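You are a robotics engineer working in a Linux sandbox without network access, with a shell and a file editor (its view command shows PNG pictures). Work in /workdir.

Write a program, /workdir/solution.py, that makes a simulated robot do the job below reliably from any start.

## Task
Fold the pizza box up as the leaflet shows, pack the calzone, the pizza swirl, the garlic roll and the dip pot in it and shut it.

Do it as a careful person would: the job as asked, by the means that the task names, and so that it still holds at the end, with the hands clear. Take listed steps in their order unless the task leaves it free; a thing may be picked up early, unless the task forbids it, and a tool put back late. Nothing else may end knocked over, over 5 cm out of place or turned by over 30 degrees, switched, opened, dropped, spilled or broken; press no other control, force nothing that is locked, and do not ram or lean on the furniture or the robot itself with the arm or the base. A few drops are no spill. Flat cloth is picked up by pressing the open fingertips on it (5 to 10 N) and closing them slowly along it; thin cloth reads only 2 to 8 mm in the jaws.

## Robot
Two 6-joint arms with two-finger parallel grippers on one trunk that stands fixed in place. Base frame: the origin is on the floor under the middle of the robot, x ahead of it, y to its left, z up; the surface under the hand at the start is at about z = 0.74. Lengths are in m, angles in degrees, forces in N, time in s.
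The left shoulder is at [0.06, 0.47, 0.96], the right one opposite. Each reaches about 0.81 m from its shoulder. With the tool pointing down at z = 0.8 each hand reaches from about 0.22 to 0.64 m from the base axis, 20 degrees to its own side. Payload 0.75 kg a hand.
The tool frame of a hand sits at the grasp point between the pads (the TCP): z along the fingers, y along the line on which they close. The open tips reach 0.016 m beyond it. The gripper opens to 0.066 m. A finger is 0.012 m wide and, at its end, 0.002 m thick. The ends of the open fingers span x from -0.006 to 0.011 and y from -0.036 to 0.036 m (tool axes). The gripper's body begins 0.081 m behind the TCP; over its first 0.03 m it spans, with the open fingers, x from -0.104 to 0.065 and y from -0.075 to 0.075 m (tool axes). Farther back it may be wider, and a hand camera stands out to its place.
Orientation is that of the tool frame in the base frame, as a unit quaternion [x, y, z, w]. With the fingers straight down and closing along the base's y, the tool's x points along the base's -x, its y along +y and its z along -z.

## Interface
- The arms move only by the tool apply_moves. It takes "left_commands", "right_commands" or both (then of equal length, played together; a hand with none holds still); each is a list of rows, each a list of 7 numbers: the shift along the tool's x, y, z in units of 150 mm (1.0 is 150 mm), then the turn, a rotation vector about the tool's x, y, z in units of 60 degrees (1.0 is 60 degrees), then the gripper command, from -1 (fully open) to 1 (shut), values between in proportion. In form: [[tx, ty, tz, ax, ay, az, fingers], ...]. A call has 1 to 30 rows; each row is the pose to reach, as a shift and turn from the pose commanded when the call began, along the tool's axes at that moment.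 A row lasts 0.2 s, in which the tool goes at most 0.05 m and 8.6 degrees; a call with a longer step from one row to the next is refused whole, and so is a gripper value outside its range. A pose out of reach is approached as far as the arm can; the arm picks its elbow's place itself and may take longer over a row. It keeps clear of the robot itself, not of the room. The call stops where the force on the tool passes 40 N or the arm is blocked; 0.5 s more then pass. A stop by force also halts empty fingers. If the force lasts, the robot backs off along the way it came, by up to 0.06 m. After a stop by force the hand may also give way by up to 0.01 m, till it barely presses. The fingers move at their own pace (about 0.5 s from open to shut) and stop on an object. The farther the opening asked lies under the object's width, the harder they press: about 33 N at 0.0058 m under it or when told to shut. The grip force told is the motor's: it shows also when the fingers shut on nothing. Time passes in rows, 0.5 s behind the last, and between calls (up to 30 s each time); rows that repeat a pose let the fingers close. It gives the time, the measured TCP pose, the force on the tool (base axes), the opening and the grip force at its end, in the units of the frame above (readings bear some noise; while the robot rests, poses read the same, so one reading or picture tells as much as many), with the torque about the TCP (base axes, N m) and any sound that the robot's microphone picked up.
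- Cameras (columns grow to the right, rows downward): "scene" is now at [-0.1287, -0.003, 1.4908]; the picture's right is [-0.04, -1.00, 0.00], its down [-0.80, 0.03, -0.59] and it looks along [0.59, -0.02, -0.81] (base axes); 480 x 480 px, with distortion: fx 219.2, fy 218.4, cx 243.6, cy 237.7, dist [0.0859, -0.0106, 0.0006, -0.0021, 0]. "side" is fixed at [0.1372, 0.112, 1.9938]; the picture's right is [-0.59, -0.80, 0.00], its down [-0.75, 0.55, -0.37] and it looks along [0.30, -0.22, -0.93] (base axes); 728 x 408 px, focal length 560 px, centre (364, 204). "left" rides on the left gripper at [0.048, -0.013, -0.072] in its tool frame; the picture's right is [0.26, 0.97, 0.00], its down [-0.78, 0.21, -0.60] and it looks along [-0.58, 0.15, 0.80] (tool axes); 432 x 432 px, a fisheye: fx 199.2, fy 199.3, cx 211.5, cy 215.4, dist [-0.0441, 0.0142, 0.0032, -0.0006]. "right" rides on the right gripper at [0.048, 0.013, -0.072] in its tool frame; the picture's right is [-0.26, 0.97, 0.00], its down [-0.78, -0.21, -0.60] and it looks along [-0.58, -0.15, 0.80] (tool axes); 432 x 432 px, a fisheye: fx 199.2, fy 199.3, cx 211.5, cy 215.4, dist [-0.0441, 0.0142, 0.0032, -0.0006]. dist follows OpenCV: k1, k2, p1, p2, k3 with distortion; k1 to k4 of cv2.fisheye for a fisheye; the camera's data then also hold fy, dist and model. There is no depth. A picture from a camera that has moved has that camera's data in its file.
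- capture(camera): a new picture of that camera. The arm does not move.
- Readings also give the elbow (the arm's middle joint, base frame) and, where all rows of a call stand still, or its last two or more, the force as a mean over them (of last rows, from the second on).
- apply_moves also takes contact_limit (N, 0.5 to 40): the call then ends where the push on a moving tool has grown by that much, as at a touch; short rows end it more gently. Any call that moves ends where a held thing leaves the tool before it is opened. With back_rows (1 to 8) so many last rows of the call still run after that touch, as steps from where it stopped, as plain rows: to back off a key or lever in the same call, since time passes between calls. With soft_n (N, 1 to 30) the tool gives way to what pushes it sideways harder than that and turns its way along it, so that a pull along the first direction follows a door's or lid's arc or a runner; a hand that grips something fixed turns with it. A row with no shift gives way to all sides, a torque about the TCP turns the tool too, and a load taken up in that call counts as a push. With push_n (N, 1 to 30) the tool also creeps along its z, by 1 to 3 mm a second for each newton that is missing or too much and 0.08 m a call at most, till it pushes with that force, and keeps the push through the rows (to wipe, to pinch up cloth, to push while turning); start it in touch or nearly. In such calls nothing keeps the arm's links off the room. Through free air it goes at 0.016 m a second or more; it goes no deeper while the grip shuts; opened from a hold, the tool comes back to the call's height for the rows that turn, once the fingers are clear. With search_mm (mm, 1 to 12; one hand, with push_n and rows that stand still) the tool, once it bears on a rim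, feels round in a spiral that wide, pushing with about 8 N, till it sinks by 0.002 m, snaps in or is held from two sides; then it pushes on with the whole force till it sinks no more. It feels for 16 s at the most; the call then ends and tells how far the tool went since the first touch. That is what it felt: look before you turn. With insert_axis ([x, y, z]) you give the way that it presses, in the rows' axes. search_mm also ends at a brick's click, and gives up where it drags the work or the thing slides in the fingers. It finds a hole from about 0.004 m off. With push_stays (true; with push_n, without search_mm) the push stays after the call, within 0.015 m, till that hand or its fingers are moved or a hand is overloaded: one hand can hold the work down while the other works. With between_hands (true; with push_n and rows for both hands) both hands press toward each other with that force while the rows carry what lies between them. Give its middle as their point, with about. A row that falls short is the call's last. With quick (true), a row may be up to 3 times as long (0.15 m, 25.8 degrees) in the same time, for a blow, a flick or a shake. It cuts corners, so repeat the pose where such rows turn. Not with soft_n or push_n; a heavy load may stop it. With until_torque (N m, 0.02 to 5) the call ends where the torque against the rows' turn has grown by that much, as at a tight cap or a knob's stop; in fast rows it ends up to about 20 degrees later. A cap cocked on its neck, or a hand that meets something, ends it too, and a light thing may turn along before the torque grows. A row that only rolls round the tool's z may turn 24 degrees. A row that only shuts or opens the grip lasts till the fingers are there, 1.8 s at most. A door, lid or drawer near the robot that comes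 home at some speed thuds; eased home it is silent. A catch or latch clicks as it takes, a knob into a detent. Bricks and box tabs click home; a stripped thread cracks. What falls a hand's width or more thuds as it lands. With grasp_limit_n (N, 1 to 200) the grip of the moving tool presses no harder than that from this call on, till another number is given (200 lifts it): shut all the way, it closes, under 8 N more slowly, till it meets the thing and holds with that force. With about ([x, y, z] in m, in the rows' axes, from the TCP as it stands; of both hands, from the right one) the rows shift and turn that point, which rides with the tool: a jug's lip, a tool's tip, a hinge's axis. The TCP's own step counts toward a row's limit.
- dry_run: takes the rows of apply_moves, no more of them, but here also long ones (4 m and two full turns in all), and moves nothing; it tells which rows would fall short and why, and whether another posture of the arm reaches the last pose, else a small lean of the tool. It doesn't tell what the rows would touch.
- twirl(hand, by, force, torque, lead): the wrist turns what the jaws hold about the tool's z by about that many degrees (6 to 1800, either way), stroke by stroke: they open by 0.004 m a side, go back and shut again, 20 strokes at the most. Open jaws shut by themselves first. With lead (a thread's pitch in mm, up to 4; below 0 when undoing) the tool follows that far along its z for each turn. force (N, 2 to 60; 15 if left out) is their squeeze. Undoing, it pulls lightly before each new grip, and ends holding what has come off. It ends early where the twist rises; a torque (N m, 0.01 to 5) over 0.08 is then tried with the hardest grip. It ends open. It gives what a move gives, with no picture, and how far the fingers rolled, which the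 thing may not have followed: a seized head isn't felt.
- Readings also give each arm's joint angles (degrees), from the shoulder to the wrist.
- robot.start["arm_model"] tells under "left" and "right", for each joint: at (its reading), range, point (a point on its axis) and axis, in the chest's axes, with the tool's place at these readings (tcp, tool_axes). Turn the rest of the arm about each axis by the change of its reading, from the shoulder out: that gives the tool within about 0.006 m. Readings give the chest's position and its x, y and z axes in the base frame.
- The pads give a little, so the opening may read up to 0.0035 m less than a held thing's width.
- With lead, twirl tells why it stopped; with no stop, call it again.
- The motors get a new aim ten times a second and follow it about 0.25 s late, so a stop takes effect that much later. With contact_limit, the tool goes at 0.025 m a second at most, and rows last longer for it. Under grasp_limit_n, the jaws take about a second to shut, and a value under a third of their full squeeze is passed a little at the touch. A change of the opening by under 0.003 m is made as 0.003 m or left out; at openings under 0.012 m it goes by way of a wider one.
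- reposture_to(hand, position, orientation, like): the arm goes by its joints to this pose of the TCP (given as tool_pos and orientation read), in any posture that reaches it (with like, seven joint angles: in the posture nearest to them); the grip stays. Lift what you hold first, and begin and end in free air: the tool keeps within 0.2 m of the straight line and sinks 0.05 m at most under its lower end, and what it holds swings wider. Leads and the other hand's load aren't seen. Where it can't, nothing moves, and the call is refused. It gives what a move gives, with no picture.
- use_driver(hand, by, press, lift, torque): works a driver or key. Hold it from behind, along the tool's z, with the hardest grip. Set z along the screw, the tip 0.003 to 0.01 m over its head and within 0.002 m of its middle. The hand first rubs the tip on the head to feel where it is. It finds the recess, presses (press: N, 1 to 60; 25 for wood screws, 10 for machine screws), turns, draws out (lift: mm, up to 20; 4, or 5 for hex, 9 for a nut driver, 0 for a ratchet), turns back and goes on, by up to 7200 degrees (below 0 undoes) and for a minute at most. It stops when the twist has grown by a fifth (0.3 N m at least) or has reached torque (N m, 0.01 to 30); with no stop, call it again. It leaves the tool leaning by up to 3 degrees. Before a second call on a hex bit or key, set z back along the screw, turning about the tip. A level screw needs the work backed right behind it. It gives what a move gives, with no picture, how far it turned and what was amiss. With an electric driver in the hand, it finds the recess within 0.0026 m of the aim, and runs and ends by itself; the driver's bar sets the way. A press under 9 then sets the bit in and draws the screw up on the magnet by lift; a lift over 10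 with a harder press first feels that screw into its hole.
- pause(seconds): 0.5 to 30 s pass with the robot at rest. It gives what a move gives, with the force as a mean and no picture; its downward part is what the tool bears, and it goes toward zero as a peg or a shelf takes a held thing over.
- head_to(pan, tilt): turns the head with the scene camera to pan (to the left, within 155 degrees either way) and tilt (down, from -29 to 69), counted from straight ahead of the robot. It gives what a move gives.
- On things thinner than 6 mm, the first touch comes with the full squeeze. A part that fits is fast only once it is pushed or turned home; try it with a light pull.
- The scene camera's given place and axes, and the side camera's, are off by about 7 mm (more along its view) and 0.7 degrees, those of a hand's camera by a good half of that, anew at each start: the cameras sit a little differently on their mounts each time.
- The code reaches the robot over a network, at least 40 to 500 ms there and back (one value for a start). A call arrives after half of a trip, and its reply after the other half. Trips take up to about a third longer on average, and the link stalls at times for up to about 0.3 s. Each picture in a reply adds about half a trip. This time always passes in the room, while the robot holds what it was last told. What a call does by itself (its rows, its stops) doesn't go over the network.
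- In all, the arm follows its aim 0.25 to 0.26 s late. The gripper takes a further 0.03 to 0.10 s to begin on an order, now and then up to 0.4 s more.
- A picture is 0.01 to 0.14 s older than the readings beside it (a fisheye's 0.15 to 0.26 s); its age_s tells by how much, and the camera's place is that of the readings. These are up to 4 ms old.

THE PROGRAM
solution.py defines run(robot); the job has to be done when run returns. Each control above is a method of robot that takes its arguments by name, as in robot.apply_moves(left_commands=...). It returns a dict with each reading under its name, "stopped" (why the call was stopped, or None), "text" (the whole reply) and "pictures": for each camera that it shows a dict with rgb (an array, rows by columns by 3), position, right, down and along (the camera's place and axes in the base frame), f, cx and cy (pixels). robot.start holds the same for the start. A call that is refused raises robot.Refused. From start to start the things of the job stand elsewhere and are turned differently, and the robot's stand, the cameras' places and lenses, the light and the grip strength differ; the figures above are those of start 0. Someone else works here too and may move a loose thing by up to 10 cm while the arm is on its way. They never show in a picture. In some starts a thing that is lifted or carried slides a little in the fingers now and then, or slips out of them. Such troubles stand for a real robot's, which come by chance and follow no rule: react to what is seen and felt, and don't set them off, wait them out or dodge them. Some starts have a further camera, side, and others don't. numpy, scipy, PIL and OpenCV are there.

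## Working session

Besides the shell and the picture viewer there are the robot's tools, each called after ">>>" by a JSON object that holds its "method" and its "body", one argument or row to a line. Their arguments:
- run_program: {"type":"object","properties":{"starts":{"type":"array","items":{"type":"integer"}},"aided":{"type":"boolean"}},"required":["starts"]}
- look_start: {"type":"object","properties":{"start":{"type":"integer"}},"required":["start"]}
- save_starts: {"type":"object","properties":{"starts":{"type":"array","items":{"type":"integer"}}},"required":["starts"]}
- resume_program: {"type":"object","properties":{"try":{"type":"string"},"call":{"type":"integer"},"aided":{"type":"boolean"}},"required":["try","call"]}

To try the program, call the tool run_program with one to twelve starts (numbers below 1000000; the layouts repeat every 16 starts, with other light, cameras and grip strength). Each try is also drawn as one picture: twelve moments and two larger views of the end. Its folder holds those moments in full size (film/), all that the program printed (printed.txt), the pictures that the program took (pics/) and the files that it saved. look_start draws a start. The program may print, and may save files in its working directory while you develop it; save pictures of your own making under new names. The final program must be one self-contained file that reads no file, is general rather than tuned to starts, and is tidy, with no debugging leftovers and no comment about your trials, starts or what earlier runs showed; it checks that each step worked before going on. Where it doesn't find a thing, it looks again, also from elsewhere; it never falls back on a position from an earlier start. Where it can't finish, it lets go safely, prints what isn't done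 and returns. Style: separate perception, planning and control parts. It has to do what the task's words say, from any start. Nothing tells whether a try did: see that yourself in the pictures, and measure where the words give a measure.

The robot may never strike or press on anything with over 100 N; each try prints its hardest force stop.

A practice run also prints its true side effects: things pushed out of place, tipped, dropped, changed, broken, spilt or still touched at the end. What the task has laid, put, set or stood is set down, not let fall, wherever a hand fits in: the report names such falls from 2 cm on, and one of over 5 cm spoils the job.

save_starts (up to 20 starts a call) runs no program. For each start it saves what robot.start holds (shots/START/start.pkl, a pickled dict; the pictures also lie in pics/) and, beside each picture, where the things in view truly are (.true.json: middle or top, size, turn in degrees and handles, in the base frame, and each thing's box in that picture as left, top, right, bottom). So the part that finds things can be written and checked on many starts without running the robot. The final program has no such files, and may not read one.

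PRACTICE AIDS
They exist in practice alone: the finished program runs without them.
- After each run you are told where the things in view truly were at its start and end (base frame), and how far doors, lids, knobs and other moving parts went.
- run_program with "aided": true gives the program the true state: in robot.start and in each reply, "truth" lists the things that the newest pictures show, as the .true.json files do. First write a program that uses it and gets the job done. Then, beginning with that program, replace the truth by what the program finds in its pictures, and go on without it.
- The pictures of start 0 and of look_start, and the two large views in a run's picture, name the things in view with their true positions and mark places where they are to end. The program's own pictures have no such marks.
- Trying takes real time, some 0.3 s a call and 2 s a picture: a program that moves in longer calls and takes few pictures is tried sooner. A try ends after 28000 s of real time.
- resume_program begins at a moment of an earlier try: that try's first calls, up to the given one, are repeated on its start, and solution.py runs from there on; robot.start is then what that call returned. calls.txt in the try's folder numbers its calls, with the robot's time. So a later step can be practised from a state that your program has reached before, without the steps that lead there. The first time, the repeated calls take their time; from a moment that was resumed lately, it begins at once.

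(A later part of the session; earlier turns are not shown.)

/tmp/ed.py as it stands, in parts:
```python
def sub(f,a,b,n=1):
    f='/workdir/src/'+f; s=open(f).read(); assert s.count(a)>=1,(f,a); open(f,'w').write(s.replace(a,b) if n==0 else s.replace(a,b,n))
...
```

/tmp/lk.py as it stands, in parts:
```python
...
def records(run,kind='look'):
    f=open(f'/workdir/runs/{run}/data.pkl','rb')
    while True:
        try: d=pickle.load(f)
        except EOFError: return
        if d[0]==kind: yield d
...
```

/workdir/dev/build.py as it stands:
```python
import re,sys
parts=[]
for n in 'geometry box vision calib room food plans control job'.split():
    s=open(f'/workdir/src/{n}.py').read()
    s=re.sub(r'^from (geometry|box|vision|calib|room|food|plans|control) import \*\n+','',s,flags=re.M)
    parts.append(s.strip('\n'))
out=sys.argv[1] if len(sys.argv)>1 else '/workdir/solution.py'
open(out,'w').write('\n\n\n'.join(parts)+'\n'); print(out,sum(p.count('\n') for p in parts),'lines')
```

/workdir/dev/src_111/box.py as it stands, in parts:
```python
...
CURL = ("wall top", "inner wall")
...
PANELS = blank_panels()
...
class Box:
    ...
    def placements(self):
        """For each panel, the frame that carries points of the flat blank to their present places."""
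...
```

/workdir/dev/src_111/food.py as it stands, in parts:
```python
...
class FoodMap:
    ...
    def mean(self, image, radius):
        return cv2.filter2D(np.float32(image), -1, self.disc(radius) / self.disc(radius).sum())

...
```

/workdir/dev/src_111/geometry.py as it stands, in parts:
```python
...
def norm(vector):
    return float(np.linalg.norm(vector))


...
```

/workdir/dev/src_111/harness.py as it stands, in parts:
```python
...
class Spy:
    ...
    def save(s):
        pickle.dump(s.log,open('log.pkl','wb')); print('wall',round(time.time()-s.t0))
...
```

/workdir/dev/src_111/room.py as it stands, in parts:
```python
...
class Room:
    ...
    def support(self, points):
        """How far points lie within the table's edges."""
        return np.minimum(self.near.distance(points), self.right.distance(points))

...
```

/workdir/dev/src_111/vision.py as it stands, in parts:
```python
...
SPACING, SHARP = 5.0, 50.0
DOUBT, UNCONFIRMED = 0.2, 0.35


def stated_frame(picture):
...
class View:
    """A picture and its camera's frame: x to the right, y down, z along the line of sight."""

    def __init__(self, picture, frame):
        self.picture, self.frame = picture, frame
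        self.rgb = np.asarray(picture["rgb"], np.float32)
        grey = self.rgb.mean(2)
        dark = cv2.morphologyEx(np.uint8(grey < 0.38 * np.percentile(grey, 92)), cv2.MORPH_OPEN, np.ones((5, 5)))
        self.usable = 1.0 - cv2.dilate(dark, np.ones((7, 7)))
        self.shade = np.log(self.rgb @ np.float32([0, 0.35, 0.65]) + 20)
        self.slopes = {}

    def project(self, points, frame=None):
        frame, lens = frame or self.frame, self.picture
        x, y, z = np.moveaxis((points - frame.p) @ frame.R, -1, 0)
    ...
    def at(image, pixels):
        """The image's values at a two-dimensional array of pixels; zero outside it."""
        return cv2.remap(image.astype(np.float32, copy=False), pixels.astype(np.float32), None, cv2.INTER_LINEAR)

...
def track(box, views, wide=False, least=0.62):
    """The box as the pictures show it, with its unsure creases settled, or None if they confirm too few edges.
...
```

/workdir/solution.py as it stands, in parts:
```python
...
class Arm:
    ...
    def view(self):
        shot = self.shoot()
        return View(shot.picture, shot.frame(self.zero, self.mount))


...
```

View /workdir/runs/111_start203/film.png

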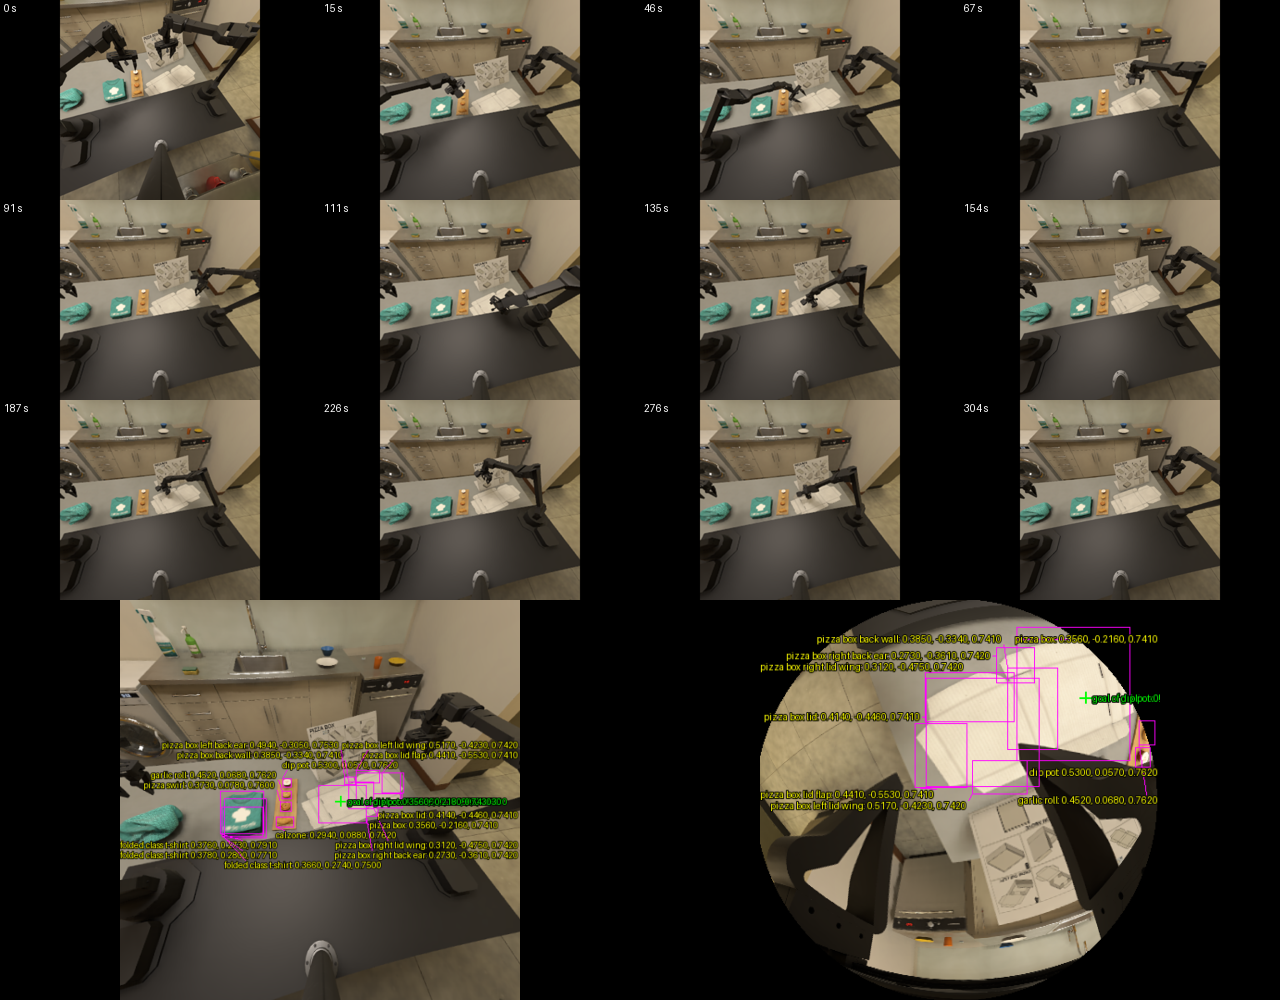

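```bash
cd /workdir; sed -n 60,180p runs/111_start203/calls.txt | cut -c1-60 | awk '{printf "%s | ", $0} END {print ""}' | cut -c1-5000; ls runs/111_start203/pics | grep png | tr '\n' ' '
```

```text
60 98.3 s capture | 61 101.2 s apply_moves | 62 102.3 s pause | 63 102.3 s capture | 64 105.4 s apply_moves | 65 106.5 s pause | 66 106.5 s capture | 67 110.8 s apply_moves | 68 111.8 s pause | 69 111.9 s capture | 70 117.2 s apply_moves | 71 117.2 s capture | 72 127.9 s apply_moves | 73 129.0 s pause | 74 129.1 s capture | 75 130.9 s apply_moves | 76 131.9 s apply_moves | 77 132.9 s apply_moves | 78 134.9 s apply_moves | 79 137.7 s apply_moves | 80 139.1 s apply_moves | 81 140.2 s apply_moves | 82 142.4 s apply_moves | 83 144.0 s apply_moves | 84 145.1 s pause | 85 145.2 s capture | 86 147.2 s apply_moves | 87 149.0 s apply_moves | 88 153.8 s apply_moves | 89 153.9 s capture | 90 159.1 s apply_moves | 91 160.2 s pause | 92 160.2 s capture | 93 162.3 s apply_moves | 94 164.1 s apply_moves | 95 168.7 s apply_moves | 96 168.8 s capture | 97 173.9 s apply_moves | 98 174.9 s pause | 99 175.0 s capture | 100 177.1 s apply_moves | 101 178.1 s apply_moves | 102 179.0 s apply_moves | 103 180.0 s apply_moves | 104 181.0 s apply_moves | 105 182.0 s apply_moves | 106 183.8 s apply_moves | 107 186.1 s apply_moves | 108 187.4 s apply_moves | 109 189.2 s apply_moves | 110 190.4 s apply_moves | 111 192.2 s apply_moves | 112 193.0 s apply_moves | 113 194.0 s apply_moves | 114 195.3 s apply_moves | 115 196.1 s apply_moves | 116 196.8 s apply_moves | 117 198.0 s apply_moves | 118 199.0 s apply_moves | 119 200.2 s apply_moves | 120 201.2 s apply_moves | 121 202.2 s apply_moves | 122 203.3 s apply_moves | 123 204.3 s apply_moves | 124 205.4 s apply_moves | 125 206.8 s apply_moves | 126 208.4 s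 apply_moves | 127 214.7 s apply_moves | 128 215.7 s pause | 129 215.9 s capture | 130 222.2 s apply_moves | 131 223.2 s pause | 132 223.3 s capture | 133 226.3 s apply_moves | 134 228.1 s apply_moves | 135 232.7 s apply_moves | 136 232.8 s capture | 137 237.1 s apply_moves | 138 238.1 s pause | 139 238.2 s capture | 140 244.5 s apply_moves | 141 245.6 s pause | 142 245.6 s capture | 143 247.1 s apply_moves | 144 248.2 s pause | 145 248.3 s capture | 146 250.1 s apply_moves | 147 251.1 s apply_moves | 148 252.3 s apply_moves | 149 253.5 s apply_moves | 150 254.4 s apply_moves | 151 256.2 s apply_moves | 152 258.0 s apply_moves | 153 258.8 s apply_moves | 154 259.8 s apply_moves | 155 261.3 s apply_moves | 156 262.8 s apply_moves | 157 264.4 s apply_moves | 158 265.9 s apply_moves | 159 267.4 s apply_moves | 160 268.9 s apply_moves | 161 270.3 s apply_moves | 162 272.0 s apply_moves | 163 275.6 s pause | 164 277.0 s apply_moves | 165 278.4 s apply_moves | 166 284.4 s apply_moves | 167 285.5 s pause | 168 285.5 s capture | 169 291.8 s apply_moves | 170 292.9 s pause | 171 293.0 s capture | 172 294.6 s apply_moves | 173 295.7 s pause | 174 295.8 s capture | 175 297.9 s apply_moves | 176 299.7 s apply_moves | 177 303.9 s apply_moves | 178 303.9 s capture | 
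000_left.png 000_right.png 000_scene.png 000_side.png 005_scene.png 011_left.png 015_left.png 018_left.png 022_left.png 025_left.png 029_left.png 032_left.png 036_left.png 040_left.png 043_left.png 052_right.png 055_right.png 059_right.png 063_right.png 066_right.png 070_right.png 074_right.png 078_right.png 081_right.png 085_right.png 088_scene.png 092_right.png 105_right.png 110_scene.png 113_right.png 118_scene.png 121_right.png 155_right.png 158_right.png 163_scene.png 166_right.png 170_right.png 173_right.png 198_right.png 202_right.png 205_right.png 209_scene.png 
```

```bash
cd /workdir/runs/111_start203/pics; python - <<'E'
from PIL import Image
N=['092_right','105_right','113_right','121_right','155_right','158_right','202_right','205_right','043_left']
o=Image.new('RGB',(432*3,432*3))
for k,n in enumerate(N): o.paste(Image.open(n+'.png'),(432*(k%3),432*(k//3)))
o.save('/tmp/o.png')
E
cat 092_right.json; cat /workdir/src/calib.py
```

```text
{"position": [0.3009, -0.2481, 0.9383], "right": [-0.9962, -0.0798, -0.0353], "down": [-0.0854, 0.8099, 0.5802], "along": [-0.0178, 0.581, -0.8137], "f": 199.2, "cx": 211.5, "cy": 215.4, "fy": 199.3, "dist": [-0.0441, 0.0142, 0.0032, -0.0006], "model": "fisheye", "age_s": 0.221}from vision import *

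# ---------------------------------------------------------------------------
# Perception: calibration of the arms and the cameras on the flat blank
# ---------------------------------------------------------------------------


@dataclass
class Shot:
    """A hand camera's picture, with the joint readings and the camera's stated place in the tool frame."""

    picture: dict
    kin: Kinematics
    joints: np.ndarray
    seat: Frame

    def frame(self, zero, mount):
        return self.kin.forward(self.joints + zero) @ self.seat @ mount


def resect(view, box, spread, reaches=(5, 3, 2, 1.5)):
    """Move a view's camera to where the box's edges fit its picture."""
    stated, values = view.frame, np.zeros(6)
    for reach in reaches:
        edges, found = matched(box, view, reach)
        points = edges.points(box)
        values = solve(lambda v: ((view.project(points, stated @ nudge(v)) - found) * edges.normals).sum(1),
                       values, spread, 2, 0 * values, reach / 3)
        view.frame = stated @ nudge(values)


def align_with_blank(view, blank):
    """Put a roughly placed camera where it must be relative to the blank; tells how well the edges then fit."""
    best, stated = (0.0, view.frame), view.frame
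    for lift in (0, 15, -15):
        view.frame = stated.shifted(Z * lift)
        apparent = search_place(search_place(blank, [view], 54, 9, 6), [view], 6, 2, 2)
        view.frame = blank.frame @ apparent.frame.inverse() @ view.frame
        resect(view, blank, [15] * 3 + [4] * 3, (8, 6, 4, 3, 2, 1.5))
        count, share = support(blank, [view])
        best = max(best, (share * (count > 120), view.frame), key=lambda fit: fit[0])
        if best[0] > 0.85:
            break
    view.frame = best[1]
    return best[0]


def calibrate(shots, blank):
    """Joint zeros and camera mount of each arm, the blank's place and the share of pictures that agree.

    `shots` holds a list of shots for each arm.
    """
    every = [(12 * i + 3, shot) for i, arm_shots in enumerate(shots) for shot in arm_shots]
    views = [View(shot.picture, shot.frame(np.zeros(6), Frame())) for _, shot in every]
    aligned = [align_with_blank(view, blank) > 0.6 for view in views]
    spread = [30, 30, 3] + ([2, 1.2, 1.2, 4, 2, 5] + [6] * 3 + [0.5] * 3) * len(shots)

    def place(values):
        return Box(blank.frame @ Frame(turn(Z * values[2]), [*values[:2], 0]))

    def camera(values, first, shot):
        return shot.frame(values[first:first + 6], nudge(values[first + 6:first + 12]))

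    def residuals(values):
        frame = place(values).frame
        return np.concatenate([((view.project(frame(edges.flat), camera(values, *key)) - found) * edges.normals).sum(1)[::3]
                               for key, view, edges, found in matches] + [[0]])

    values = np.zeros(len(spread))
    matches = [(key, view, *matched(blank, view, 1.5)) for key, view, good in zip(every, views, aligned) if good]
    for softness in (30, 5, 1.5):
        values = solve(residuals, values, spread, 2, 0 * values, softness)
    for reach in (3, 2):
        for key, view in zip(every, views):
            view.frame = camera(values, *key)
        matches = [(key, view, *matched(place(values), view, reach)) for key, view in zip(every, views)]
        values = solve(residuals, values, spread, 2, 0 * values, 1.0)
    agreeing = np.mean([support(place(values), [view])[1] > 0.55 for view in views])
    return [(part[:6], nudge(part[6:])) for part in values[3:].reshape(-1, 12)], place(values), agreeing
```

View /tmp/o.png

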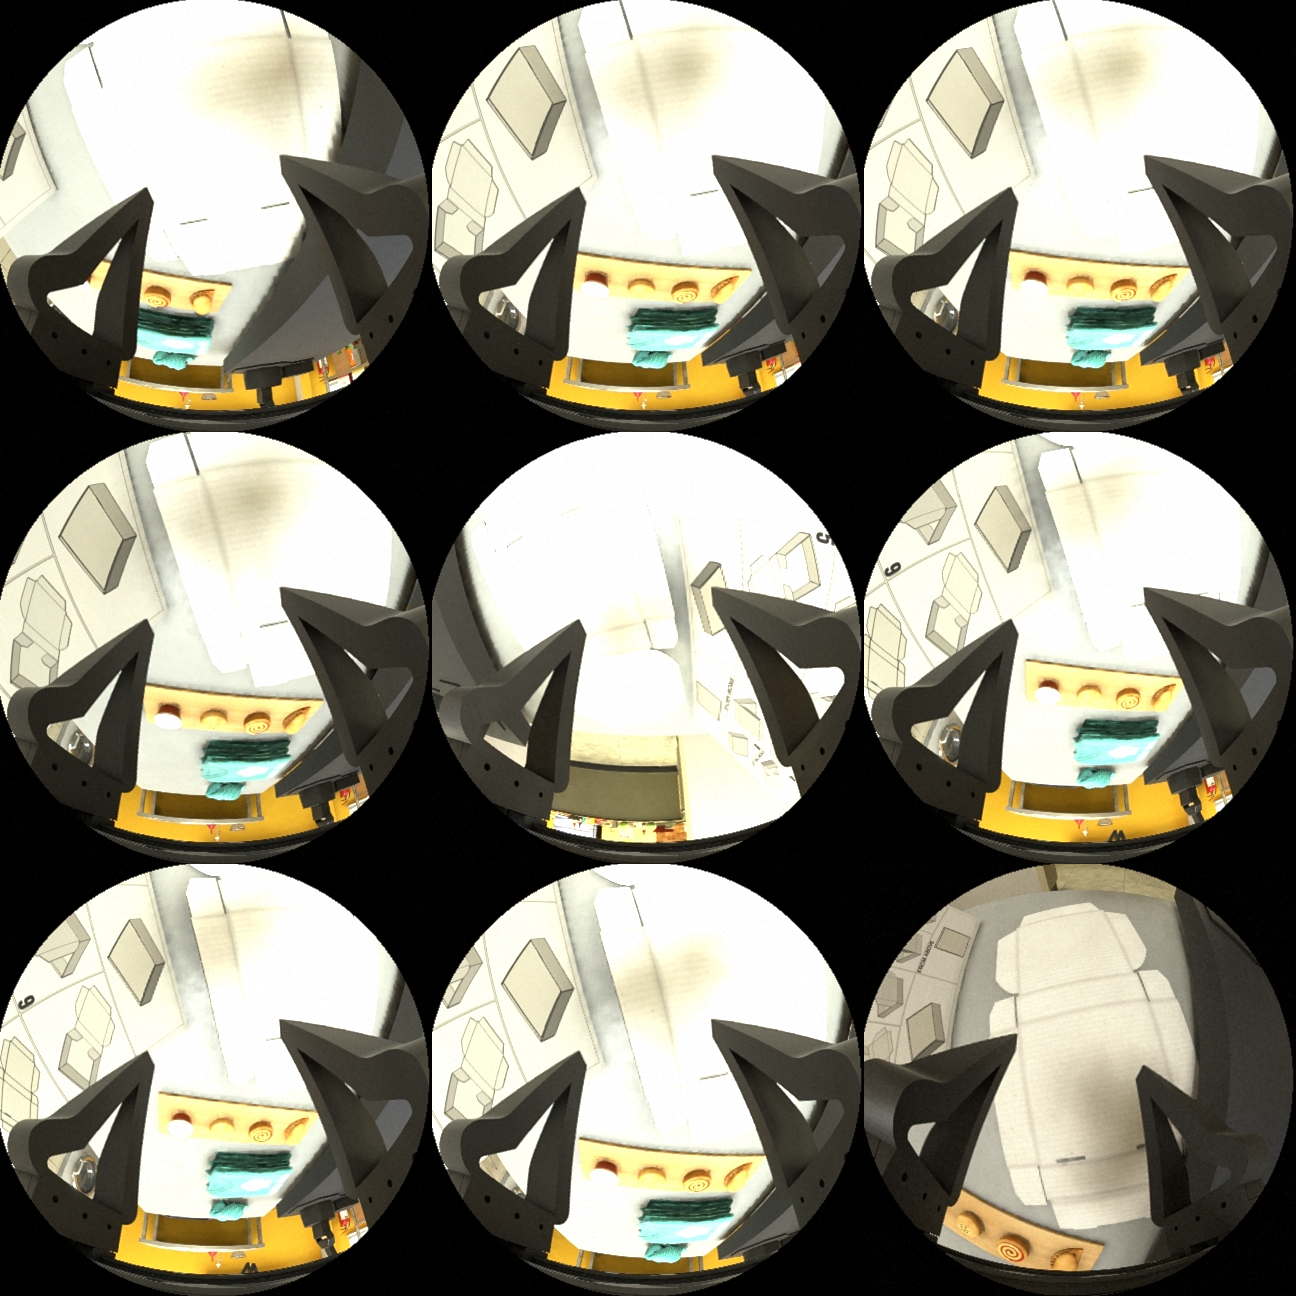

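```bash
cd /workdir; cat > /tmp/t17.py <<'E'
import glob,os,numpy as np
from PIL import Image
rows={}
for d in sorted(glob.glob('runs/*_start*')):
    s=int(d.split('start')[1]); 
    for cam in ('left','right','scene'):
        F=sorted(glob.glob(f'{d}/pics/*_{cam}.png'))[1:11]
        if len(F)<(8 if cam!='scene' else 1) or (s,cam) in rows or int(os.path.basename(F[0])[:3])>60: continue
        I=[np.asarray(Image.open(f).convert('RGB')) for f in F[:8 if cam!='scene' else 1:2]]
        rows[s,cam]=(np.mean([(i[...,1:].min(2)>=250).mean() for i in I]),np.mean([np.percentile(i[...,2],92) for i in I]),d[5:8])
for cam in ('left','right','scene'):
    R=sorted([(v[0],v[1],k[0],v[2]) for k,v in rows.items() if k[1]==cam],reverse=True)
    print(cam,len(R),[(s,r,round(float(a),2)) for a,b,s,r in R[:12]]); print('  p92',np.percentile([b for a,b,s,r in R],[0,5,25,50,75,95]).round())
E
python /tmp/t17.py
cd runs/111_start203/pics; python - <<'E'
from PIL import Image; import numpy as np, cv2
N=['092_right','105_right','158_right','155_right','205_right','070_right']
o=[]
for n in N:
    a=np.asarray(Image.open(n+'.png').convert('RGB')).astype(np.float32); g=cv2.GaussianBlur(a,(0,0),1)
    o.append(np.clip((g-235)*12,0,255))
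Image.fromarray(np.uint8(np.vstack([np.hstack(o[:3]),np.hstack(o[3:])]))).save('/tmp/o.png')
a=np.asarray(Image.open('105_right.png').convert('RGB')); print(a[100:104,330:334].reshape(-1,3).T, a[200:204,200:204].reshape(-1,3).T)
E
```

```text
left 118 [(131, '089', 0.11), (0, '052', 0.11), (196, '111', 0.1), (179, '110', 0.09), (9, '015', 0.08), (64, '084', 0.07), (55, '083', 0.06), (54, '083', 0.04), (27, '061', 0.04), (78, '084', 0.04), (184, '110', 0.02), (109, '086', 0.02)]
  p92 [114. 159. 178. 190. 206. 240.]
right 120 [(203, '111', 0.17), (46, '065', 0.1), (190, '110', 0.09), (160, '102', 0.07), (4, '066', 0.05), (131, '089', 0.04), (182, '110', 0.03), (202, '111', 0.03), (148, '098', 0.03), (0, '007', 0.03), (170, '109', 0.03), (33, '065', 0.03)]
  p92 [153. 176. 194. 209. 223. 238.]
scene 119 [(108, '086', 0.02), (2, '066', 0.0), (148, '098', 0.0), (169, '102', 0.0), (175, '109', 0.0), (111, '086', 0.0), (193, '111', 0.0), (37, '065', 0.0), (104, '086', 0.0), (183, '110', 0.0), (42, '065', 0.0), (144, '098', 0.0)]
  p92 [103. 117. 133. 140. 152. 173.]
[[255 255 253 254 255 255 254 254 255 255 255 255 255 255 255 255]
 [255 255 254 252 255 255 255 253 255 255 255 255 255 255 255 255]
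 [255 255 254 255 255 255 255 255 255 255 255 255 255 255 255 255]] [[254 255 255 255 255 255 255 255 255 255 255 255 255 255 255 255]
 [255 255 255 255 255 255 255 255 255 255 255 255 255 255 255 255]
 [255 255 255 255 255 255 255 255 254 254 255 255 254 254 254 254]]
```

View /tmp/o.png

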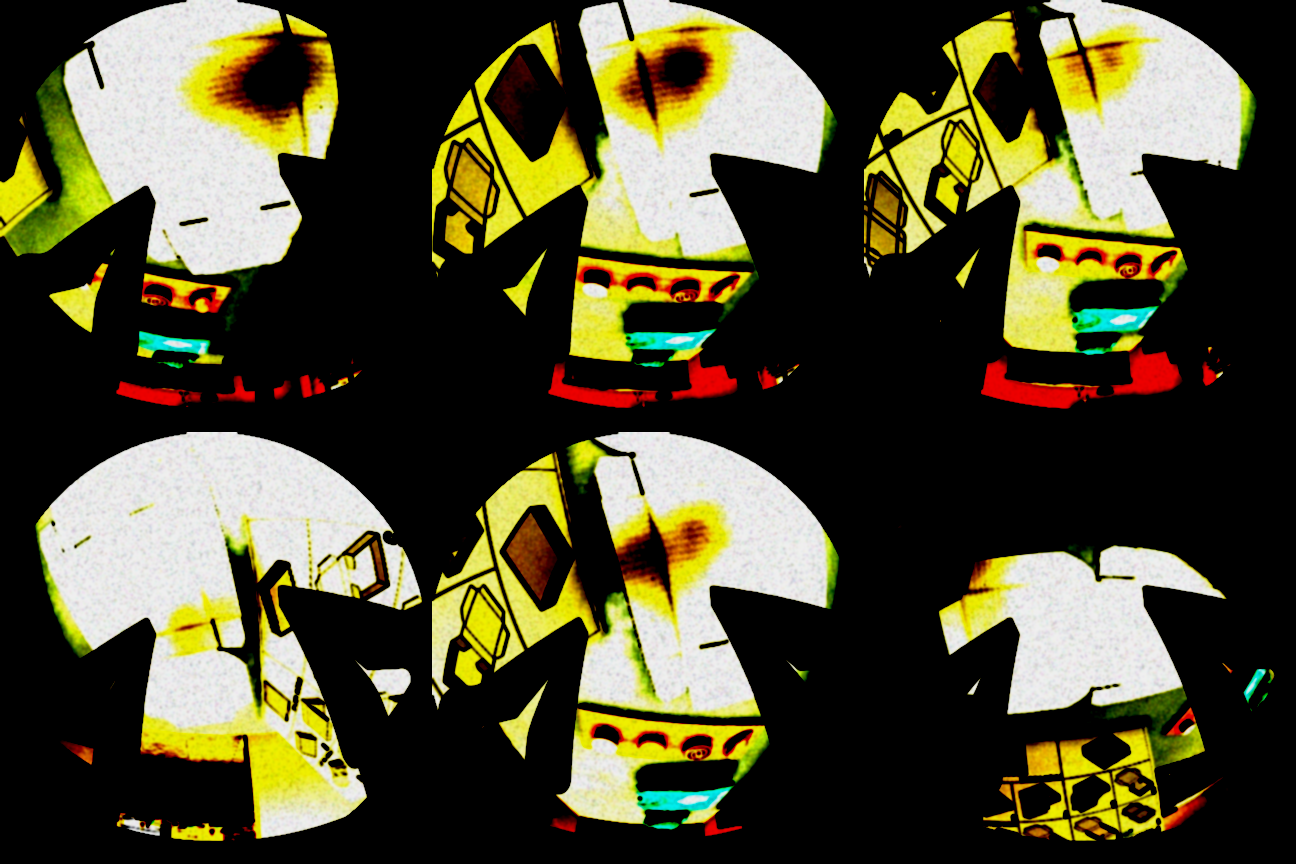

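```bash
cd /workdir; cat src/food.py; grep -n "usable\|\.shade\|\.rgb" src/*.py | cut -c1-170
```

```text
from room import *

# ---------------------------------------------------------------------------
# Perception: the food
# ---------------------------------------------------------------------------


def arc(radius, middle=0.0, span=360):
    """Points on a circle and their inward normals, as rows of four."""
    return np.array([(radius * cos(a), middle + radius * sin(a), -cos(a), -sin(a)) for a in range(3, span, 6)])


@dataclass
class Food:
    """The outlines that bound a piece of food on its near and its far side, their heights, and the fit that finds it."""

    foot: np.ndarray
    foot_height: float
    top: np.ndarray
    top_height: float
    enough: float


HALF_MOON = np.r_[arc(41, -20, 180), [(x, -20, 0, 1) for x in range(-38, 39, 4)]]
FOODS = {"calzone": Food(HALF_MOON, 3, HALF_MOON, 7, 0.58), "pizza swirl": Food(arc(25), 3, arc(25), 17, 0.45),
         "garlic roll": Food(arc(23), 4, arc(23), 13, 0.44), "dip pot": Food(arc(19), 1, arc(23), 23, 0.55)}


class FoodMap:
    """How well each piece of food fits each place of one level in a picture; baked food has more tint than the board."""

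    STEP, MARGIN = 1.25, 38

    def __init__(self, view, room, middle, reach, level):
        self.view, self.planes = view, {}
        axes = [centre + np.arange(-reach - 45, reach + 45, self.STEP) for centre in middle[:2]]
        self.grid = np.stack(np.meshgrid(*axes, [TABLE + level], indexing="ij"), -1)[:, :, 0]
        self.away = (self.grid - view.frame.p)[..., :2]
        red, green, blue = np.moveaxis(np.log(cv2.GaussianBlur(view.rgb, (0, 0), 0.5) + 10), -1, 0)
        tint = (red + green) / 2 - blue
        self.images = {"tint": tint - np.percentile(tint[view.usable > 0], 20), "shade": view.shade}
        self.usable = np.maximum(view.usable, np.float32(red - green > 0.35))
        spots = np.stack(np.meshgrid(range(-150, 151, 10), range(-40, 41, 10), [0]), -1)[:, :, 0]
        board = view.project(room.board_frame(spots))
        wood = View.at(self.images["tint"], board)[View.at(view.usable, board) > 0.99]
        wood = np.clip(np.percentile(wood, 60), 0.2, 0.6) if len(wood) > 30 else 0.4
        tops = view.project(self.grid + Z * 20)
        steep = np.linalg.norm(self.away, axis=2) < 1.5 * (view.frame.p[2] - TABLE - level)
        self.seen = steep & (View.at(self.usable, tops) > 0.99)
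        red, green, tint = (View.at(image, tops) for image in (red, green, self.images["tint"]))
        warm = self.mean(np.clip((tint - 0.06) / 0.12, 0, 1), 18)
        spiral = np.clip(self.mean(self.marks(green - red) > 0.04, 19) * warm / 0.35, 0, 1)
        specks = np.clip(self.mean(np.minimum(self.marks(red), 0.08), 12) / 0.015, 0, 1)
        golden = np.clip((self.mean(tint, 14) / wood - 1.1) / 0.25, 0, 1)
        self.looks = dict(zip(FOODS, (golden * (1 - spiral), spiral, warm * specks * (1 - spiral), 1 - warm)))
        self.crust = cv2.morphologyEx(np.uint8(tint > 1.2 * wood), cv2.MORPH_OPEN, self.disc(5))

    def disc(self, radius):
        return cv2.getStructuringElement(cv2.MORPH_ELLIPSE, (1 + 2 * round(radius / self.STEP),) * 2)

    def mean(self, image, radius):
        return cv2.filter2D(np.float32(image), -1, self.disc(radius) / self.disc(radius).sum())

    def marks(self, image):
        """How far small spots and thin lines lie below their surroundings."""
        return cv2.morphologyEx(image, cv2.MORPH_BLACKHAT, self.disc(3.5))

    def slopes(self, image, height, side):
        """The direction in which a level plane of an image rises; side 1 keeps only near edges, -1 only far ones."""
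        if (image, height, side) not in self.planes:
            pixels = self.view.project(self.grid + Z * height)
            plane = cv2.morphologyEx(View.at(self.images[image], pixels), cv2.MORPH_CLOSE, self.disc(2.5))
            slope = np.dstack(np.gradient(cv2.GaussianBlur(plane, (0, 0), 1.0)))
            kept = (View.at(self.usable, pixels) > 0.99) & (side * (slope * self.away).sum(-1) >= 0)
            self.planes[image, height, side] = slope * (kept / np.hypot(np.linalg.norm(slope, axis=2), 0.025))[..., None]
        return self.planes[image, height, side]

    def response(self, image, outline, height, yaw=0, side=0):
        """For each place, the mean rise of an image into an outline."""
        slopes = self.slopes(image, height, side)
        R, kernel = turn(Z * yaw)[:2, :2], np.zeros((2 * self.MARGIN + 1, 2 * self.MARGIN + 1, 2), np.float32)
        np.add.at(kernel, tuple(np.rint(outline[:, :2] @ R.T / self.STEP + self.MARGIN).astype(int).T), outline[:, 2:] @ R.T)
        return sum(cv2.filter2D(np.float32(slopes[..., i]), -1, kernel[..., i]) for i in (0, 1)) / len(outline)

    def fit(self, name, yaw):
        food = FOODS[name]
        near, top = self.response("tint", food.foot, food.foot_height, yaw, 1), (food.top, food.top_height)
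        if name == "dip pot":
            shape = (near + self.response("shade", *top) - self.response("tint", *top)) / 2
        elif name == "garlic roll":
            shape = near + np.maximum(self.response("tint", *top, yaw, -1), self.response("shade", *top) / 2)
        else:
            shape = near + self.response("tint", *top, yaw, -1)
        return shape * self.looks[name] * self.seen


def find_foods(view, room, middle, reach, known):
    """The frames of the pieces that a picture shows round a point; a piece is believed sooner where it was last."""
    maps = [FoodMap(view, room, middle, reach, level) for level in (BOARD_TOP, CARD / 2)]
    on_board = room.on_board(maps[0].grid)
    grid = np.where(on_board[..., None], maps[0].grid, maps[1].grid)

    def within(point, radius):
        return np.linalg.norm((grid - point)[..., :2], axis=-1) < radius

    fits, free, found = {}, within(middle, reach), {}
    for name, food in FOODS.items():
        yaws = range(0, 360, 6) if name == "calzone" else [0]
        fits[name] = np.array([np.where(on_board, maps[0].fit(name, yaw), maps[1].fit(name, yaw)) for yaw in yaws])
        fits[name] += (0.2 * within(known[name].p, 15) if name in known else 0) - food.enough
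    while fits:
        name = max(fits, key=lambda name: (fits[name] * free).max())
        fit = fits.pop(name) * free
        if fit.max() > 0:
            yaw, i, j = np.unravel_index(fit.argmax(), fit.shape)
            found[name] = Frame(turn(Z * 6 * yaw), grid[i, j])
            free &= ~within(grid[i, j], 38)
    return found


def find_upended(view, room, middle, reach, known):
    """The frame of a patch of crust that is no piece lying flat, with x towards its flat face; or None.

    Standing on edge, a piece shows a straight foot where that face is towards the camera.
    """
    plane = FoodMap(view, room, middle, reach, CARD / 2)
    count, labels = cv2.connectedComponents(plane.crust)
    for patch in (labels == label for label in range(1, count)):
        centre, whole = plane.grid[patch].mean(0), plane.seen[cv2.dilate(np.uint8(patch), plane.disc(4)) > 0].mean() > 0.92
        unknown = all(norm(place.p - centre) > 35 for place in known.values())
        if whole and unknown and 900 < patch.sum() * plane.STEP ** 2 < 3600:
            points = (plane.grid[patch] - centre)[:, :2]
            across = np.linalg.eigh(np.cov(points.T))[1][:, 0]
            across *= np.sign(across @ plane.away[patch].mean(0))
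            straight = np.mean((points @ across) ** 3) > 0.18 * np.std(points @ across) ** 3
            heading = atan2(across[1], across[0]) + 180 * straight
            return Frame(turn(Z * heading), centre + Z * BOARD_TOP * room.on_board(centre))
    return None
src/food.py:39:        red, green, blue = np.moveaxis(np.log(cv2.GaussianBlur(view.rgb, (0, 0), 0.5) + 10), -1, 0)
src/food.py:41:        self.images = {"tint": tint - np.percentile(tint[view.usable > 0], 20), "shade": view.shade}
src/food.py:42:        self.usable = np.maximum(view.usable, np.float32(red - green > 0.35))
src/food.py:45:        wood = View.at(self.images["tint"], board)[View.at(view.usable, board) > 0.99]
src/food.py:49:        self.seen = steep & (View.at(self.usable, tops) > 0.99)
src/food.py:74:            kept = (View.at(self.usable, pixels) > 0.99) & (side * (slope * self.away).sum(-1) >= 0)
src/room.py:60:        self.rgb, usable = view.from_above(xs, ys)
src/room.py:63:        self.white = np.median(self.rgb[covered & usable], 0)
src/room.py:64:        hidden = ~usable & (xs[:, None] > blank.frame.p[0]) & (ys > -480)
src/room.py:67:        self.slopes = np.gradient(cv2.GaussianBlur(np.log(self.rgb + 10), (0, 0), 1.0), axis=(0, 1))
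src/room.py:95:        tint = np.log((self.rgb + 10) / (self.white + 10))
src/vision.py:26:        self.rgb = np.asarray(picture["rgb"], np.float32)
src/vision.py:27:        grey = self.rgb.mean(2)
src/vision.py:29:        self.usable = 1.0 - cv2.dilate(dark, np.ones((7, 7)))
src/vision.py:30:        self.shade = np.log(self.rgb @ np.float32([0, 0.35, 0.65]) + 20)
src/vision.py:59:            smooth = cv2.GaussianBlur(self.shade, (0, 0), blur)
src/vision.py:60:            self.slopes[blur] = np.dstack([g * self.usable * blur for g in np.gradient(smooth)[::-1]])
src/vision.py:68:        return self.at(self.rgb, pixels), self.at(self.usable, pixels) > 0.99
src/vision.py:154:        return strength / (strength + 0.03) - DOUBT * view.at(view.usable, pixels)
src/vision.py:268:            hits.append(edges.match(view, pixels, 1.5)[1][view.at(view.usable, pixels[None])[0] > 0.99])
```

```bash
cd /workdir; python - <<'E'
exec(open('/tmp/ed.py').read())
sub('vision.py','''DOUBT, UNCONFIRMED = 0.2, 0.35
''','''DOUBT, UNCONFIRMED = 0.2, 0.35
GLARE_FROM, GLARE_GAIN = 235.0, 0.15
''')
sub('vision.py','''    """A picture and its camera's frame: x to the right, y down, z along the line of sight."""
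''','''    """A picture and its camera's frame: x to the right, y down, z along the line of sight.

    `usable` leaves out the robot's own dark parts, and `telling` also what is burnt out to plain white.
    In `relief` the brightest levels, which the camera squeezes together, are spread out again.
    """
''')
sub('vision.py','''        self.slopes = {}
''','''        blue = self.rgb[..., 2]
        self.telling = self.usable * (1 - cv2.erode(np.uint8(cv2.GaussianBlur(blue, (0, 0), 1) > 253), np.ones((5, 5))))
        self.relief = self.shade + GLARE_GAIN * (np.maximum(blue - GLARE_FROM, 0) / (255 - GLARE_FROM)) ** 2
        self.slopes = {}
''')
sub('vision.py','cv2.GaussianBlur(self.shade, (0, 0), blur)','cv2.GaussianBlur(self.relief, (0, 0), blur)')
sub('vision.py','[view.at(view.usable, pixels[None])[0] > 0.99])','[view.at(view.telling, pixels[None])[0] > 0.99])')
E
cat /tmp/devsolution.py; cp /tmp/devsolution.py solution.py
```

```text
import sys; sys.path.insert(0,'/workdir/src')
from devjob import *
def run(robot): drive(robot)
```

>>> {"method": "run_program", "body": {
  "starts": [203],
  "aided": true
}}

```text
start 203: the program ran to its end; ended at 1916 s after 1083 calls; force stops 0; side effects: none; picture: runs/112_start203/film.png
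truly, at the start (base frame, m): pizza box middle [0.296, -0.194, 0.741], turned -160.0 degrees; calzone middle [0.294, 0.088, 0.762], turned -91.0 degrees; pizza box inside top [0.297, -0.196, 0.743], turned -160.0 degrees; pizza swirl middle [0.373, 0.078, 0.76], turned -57.0 degrees; garlic roll middle [0.452, 0.068, 0.762], turned -97.0 degrees; dip pot middle [0.53, 0.057, 0.762], turned -87.0 degrees; pizza box left side middle [0.405, -0.155, 0.741], turned to 0.0 degrees (shut 90.0, open 0.0); pizza box back wall middle [0.337, -0.308, 0.741], turned to -0.0 degrees (shut 90.0, open 0.0); pizza box left back ear middle [0.445, -0.268, 0.741], turned to 0.0 degrees (shut 90.0, open 0.0); pizza box front wall middle [0.255, -0.081, 0.741], turned to -0.0 degrees (shut 90.0, open 0.0); pizza box left front ear middle [0.364, -0.04, 0.741], turned to -0.0 degrees (shut 90.0, open 0.0); pizza box inner wall middle [0.237, -0.03, 0.741], turned to 0.0 degrees (shut 90.0, open 0.0); pizza box right side middle [0.187, -0.233, 0.741], turned to 0.0 degrees (shut 90.0, open 0.0); cooling board middle [0.413, 0.073, 0.745], turned -97.0 degrees; pizza box wall top middle [0.246, -0.055, 0.741], turned to -0.0 degrees (shut 90.0, open 0.0); pizza box right back ear middle [0.228, -0.346, 0.741], turned to 0.0 degrees (shut 90.0, open 0.0)
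truly, at the end (base frame, m): pizza box middle [0.335, -0.099, 0.741], turned -174.0 degrees; calzone middle [0.295, -0.079, 0.755], turned -80.0 degrees; pizza box inside top [0.335, -0.101, 0.743], turned -174.0 degrees; pizza swirl middle [0.367, -0.057, 0.753], turned -93.0 degrees; garlic roll middle [0.373, -0.125, 0.755], turned -120.0 degrees; dip pot middle [0.309, -0.149, 0.755], turned -115.0 degrees; folded class t-shirt middle [0.376, 0.273, 0.791], turned -90.0 degrees; folded class t-shirt middle [0.378, 0.28, 0.771], turned -89.0 degrees; folded class t-shirt middle [0.366, 0.274, 0.75], turned -91.0 degrees; pizza box back wall middle [0.344, -0.196, 0.766], turned to 88.5 degrees (shut 90.0, open 0.0); pizza box left back ear middle [0.408, -0.186, 0.766], turned to 90.0 degrees (shut 90.0, open 0.0); pizza box leaflet middle [0.654, -0.308, 0.873], turned -77.0 degrees
truly, parts that move: pizza box left side turns from 90 (shut) to 0 (open) degrees: 0 at the start, 0 to 149.1 on the way, 89.6 at the end; pizza box back wall turns from 90 (shut) to 0 (open) degrees: -0 at the start, -0.9 to 90.5 on the way, 88.5 at the end; pizza box left back ear turns from 90 (shut) to 0 (open) degrees: 0 at the start, -32.7 to 163.4 on the way, 90 at the end; pizza box front wall turns from 90 (shut) to 0 (open) degrees: -0 at the start, -3.6 to 90.7 on the way, 89.4 at the end; pizza box left front ear turns from 90 (shut) to 0 (open) degrees: -0 at the start, -32 to 163.2 on the way, 89.6 at the end; pizza box inner wall turns from 90 (shut) to 0 (open) degrees: 0 at the start, 0 to 109.4 on the way, 91.1 at the end; pizza box right side turns from 90 (shut) to 0 (open) degrees: 0 at the start, 0 to 158 on the way, 89.4 at the end; pizza box wall top turns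 from 90 (shut) to 0 (open) degrees: -0 at the start, -0.1 to 98.4 on the way, 88.1 at the end
1083 t1916 END shut the lid  | fS=90 BW=88 fBE=90 FW=89 fFE=90 IW=91 nS=89 WT=88 nBE=90 nW=88 LID=92 FL=88 fW=88 nFE=90 box 335 -99 741 yaw 6 tilt 0
wall 1038
```

```bash
cd /workdir; python dev/build.py; grep "FAIL\|STOP\|BAD\|short" runs/112_start203/detail.txt | cut -c1-200
cat > /tmp/t18.py <<'E'
exec(open('/tmp/lk.py').read())
import glob,os,vision
from multiprocessing import Pool
def err(f,t,u):
    names=[n for k in u for n in (CURL if k=='curl' else [k])]
    at,bt=f.placements(),t.placements()
    return max(norm(at[n]([*np.mean(PANELS[n].outline,0),0])-bt[n]([*np.mean(PANELS[n].outline,0),0])) for n in names+['base'])
def work(d):
    out=[]
    for gain in (0,0.15,0.3):
        vision.GLARE_GAIN=gain
        V=[View(*v) for v in d[2]]
        if gain==0:
            for v in V: v.telling=v.usable
        f=track(d[3],V,False,0)
        out.append((99,0,0) if f is None else (err(f,d[4],d[3].unsure),*support(f,V)))
    return d[1],out
if __name__=='__main__':
  with Pool(2) as P:
    for run in sys.argv[1:]:
        R=P.map(work,list(records(run)),1); A=np.array([o for c,o in R])
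        print(run,len(R))
        for k in range(3): print('   err %.1f  >13: %d  share mean %.2f min %.2f <.62: %d count min %d'%(A[:,k,0].mean(),(A[:,k,0]>13).sum(),A[:,k,2].mean(),A[:,k,2].min(),(A[:,k,2]<.62).sum(),A[:,k,1].min()),[(R[i][0],int(A[i,k,0])) for i in np.flatnonzero(A[:,k,0]>13)],flush=True)
E
time timeout 560 python /tmp/t18.py 112_start203 110_start190 110_start179 110_start182 109_start170
```

```text
/workdir/solution.py 2555 lines
112_start203 70
   err 3.1  >13: 0  share mean 0.85 min 0.64 <.62: 0 count min 104 []
   err 3.1  >13: 0  share mean 0.89 min 0.70 <.62: 0 count min 101 []
   err 3.1  >13: 0  share mean 0.89 min 0.71 <.62: 0 count min 101 []
110_start190 77
   err 8.2  >13: 1  share mean 0.87 min 0.62 <.62: 0 count min 138 [(1079, 85)]
   err 8.4  >13: 1  share mean 0.87 min 0.62 <.62: 1 count min 138 [(1079, 85)]
   err 8.5  >13: 1  share mean 0.87 min 0.63 <.62: 0 count min 138 [(1079, 85)]
110_start179 75
   err 4.0  >13: 1  share mean 0.84 min 0.63 <.62: 0 count min 102 [(892, 14)]
   err 3.9  >13: 1  share mean 0.84 min 0.63 <.62: 0 count min 102 [(892, 14)]
   err 4.0  >13: 1  share mean 0.84 min 0.63 <.62: 0 count min 102 [(892, 14)]
110_start182 70
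   err 6.4  >13: 1  share mean 0.90 min 0.76 <.62: 0 count min 134 [(1130, 24)]
   err 6.2  >13: 1  share mean 0.90 min 0.77 <.62: 0 count min 134 [(1130, 24)]
   err 6.1  >13: 1  share mean 0.89 min 0.72 <.62: 0 count min 134 [(1130, 24)]
109_start170 68
   err 4.7  >13: 1  share mean 0.90 min 0.67 <.62: 0 count min 123 [(790, 17)]
   err 4.8  >13: 1  share mean 0.90 min 0.68 <.62: 0 count min 123 [(790, 17)]
   err 4.8  >13: 1  share mean 0.90 min 0.72 <.62: 0 count min 123 [(790, 16)]
real	5m24.601s
user	10m10.338s
sys	0m1.861s
```

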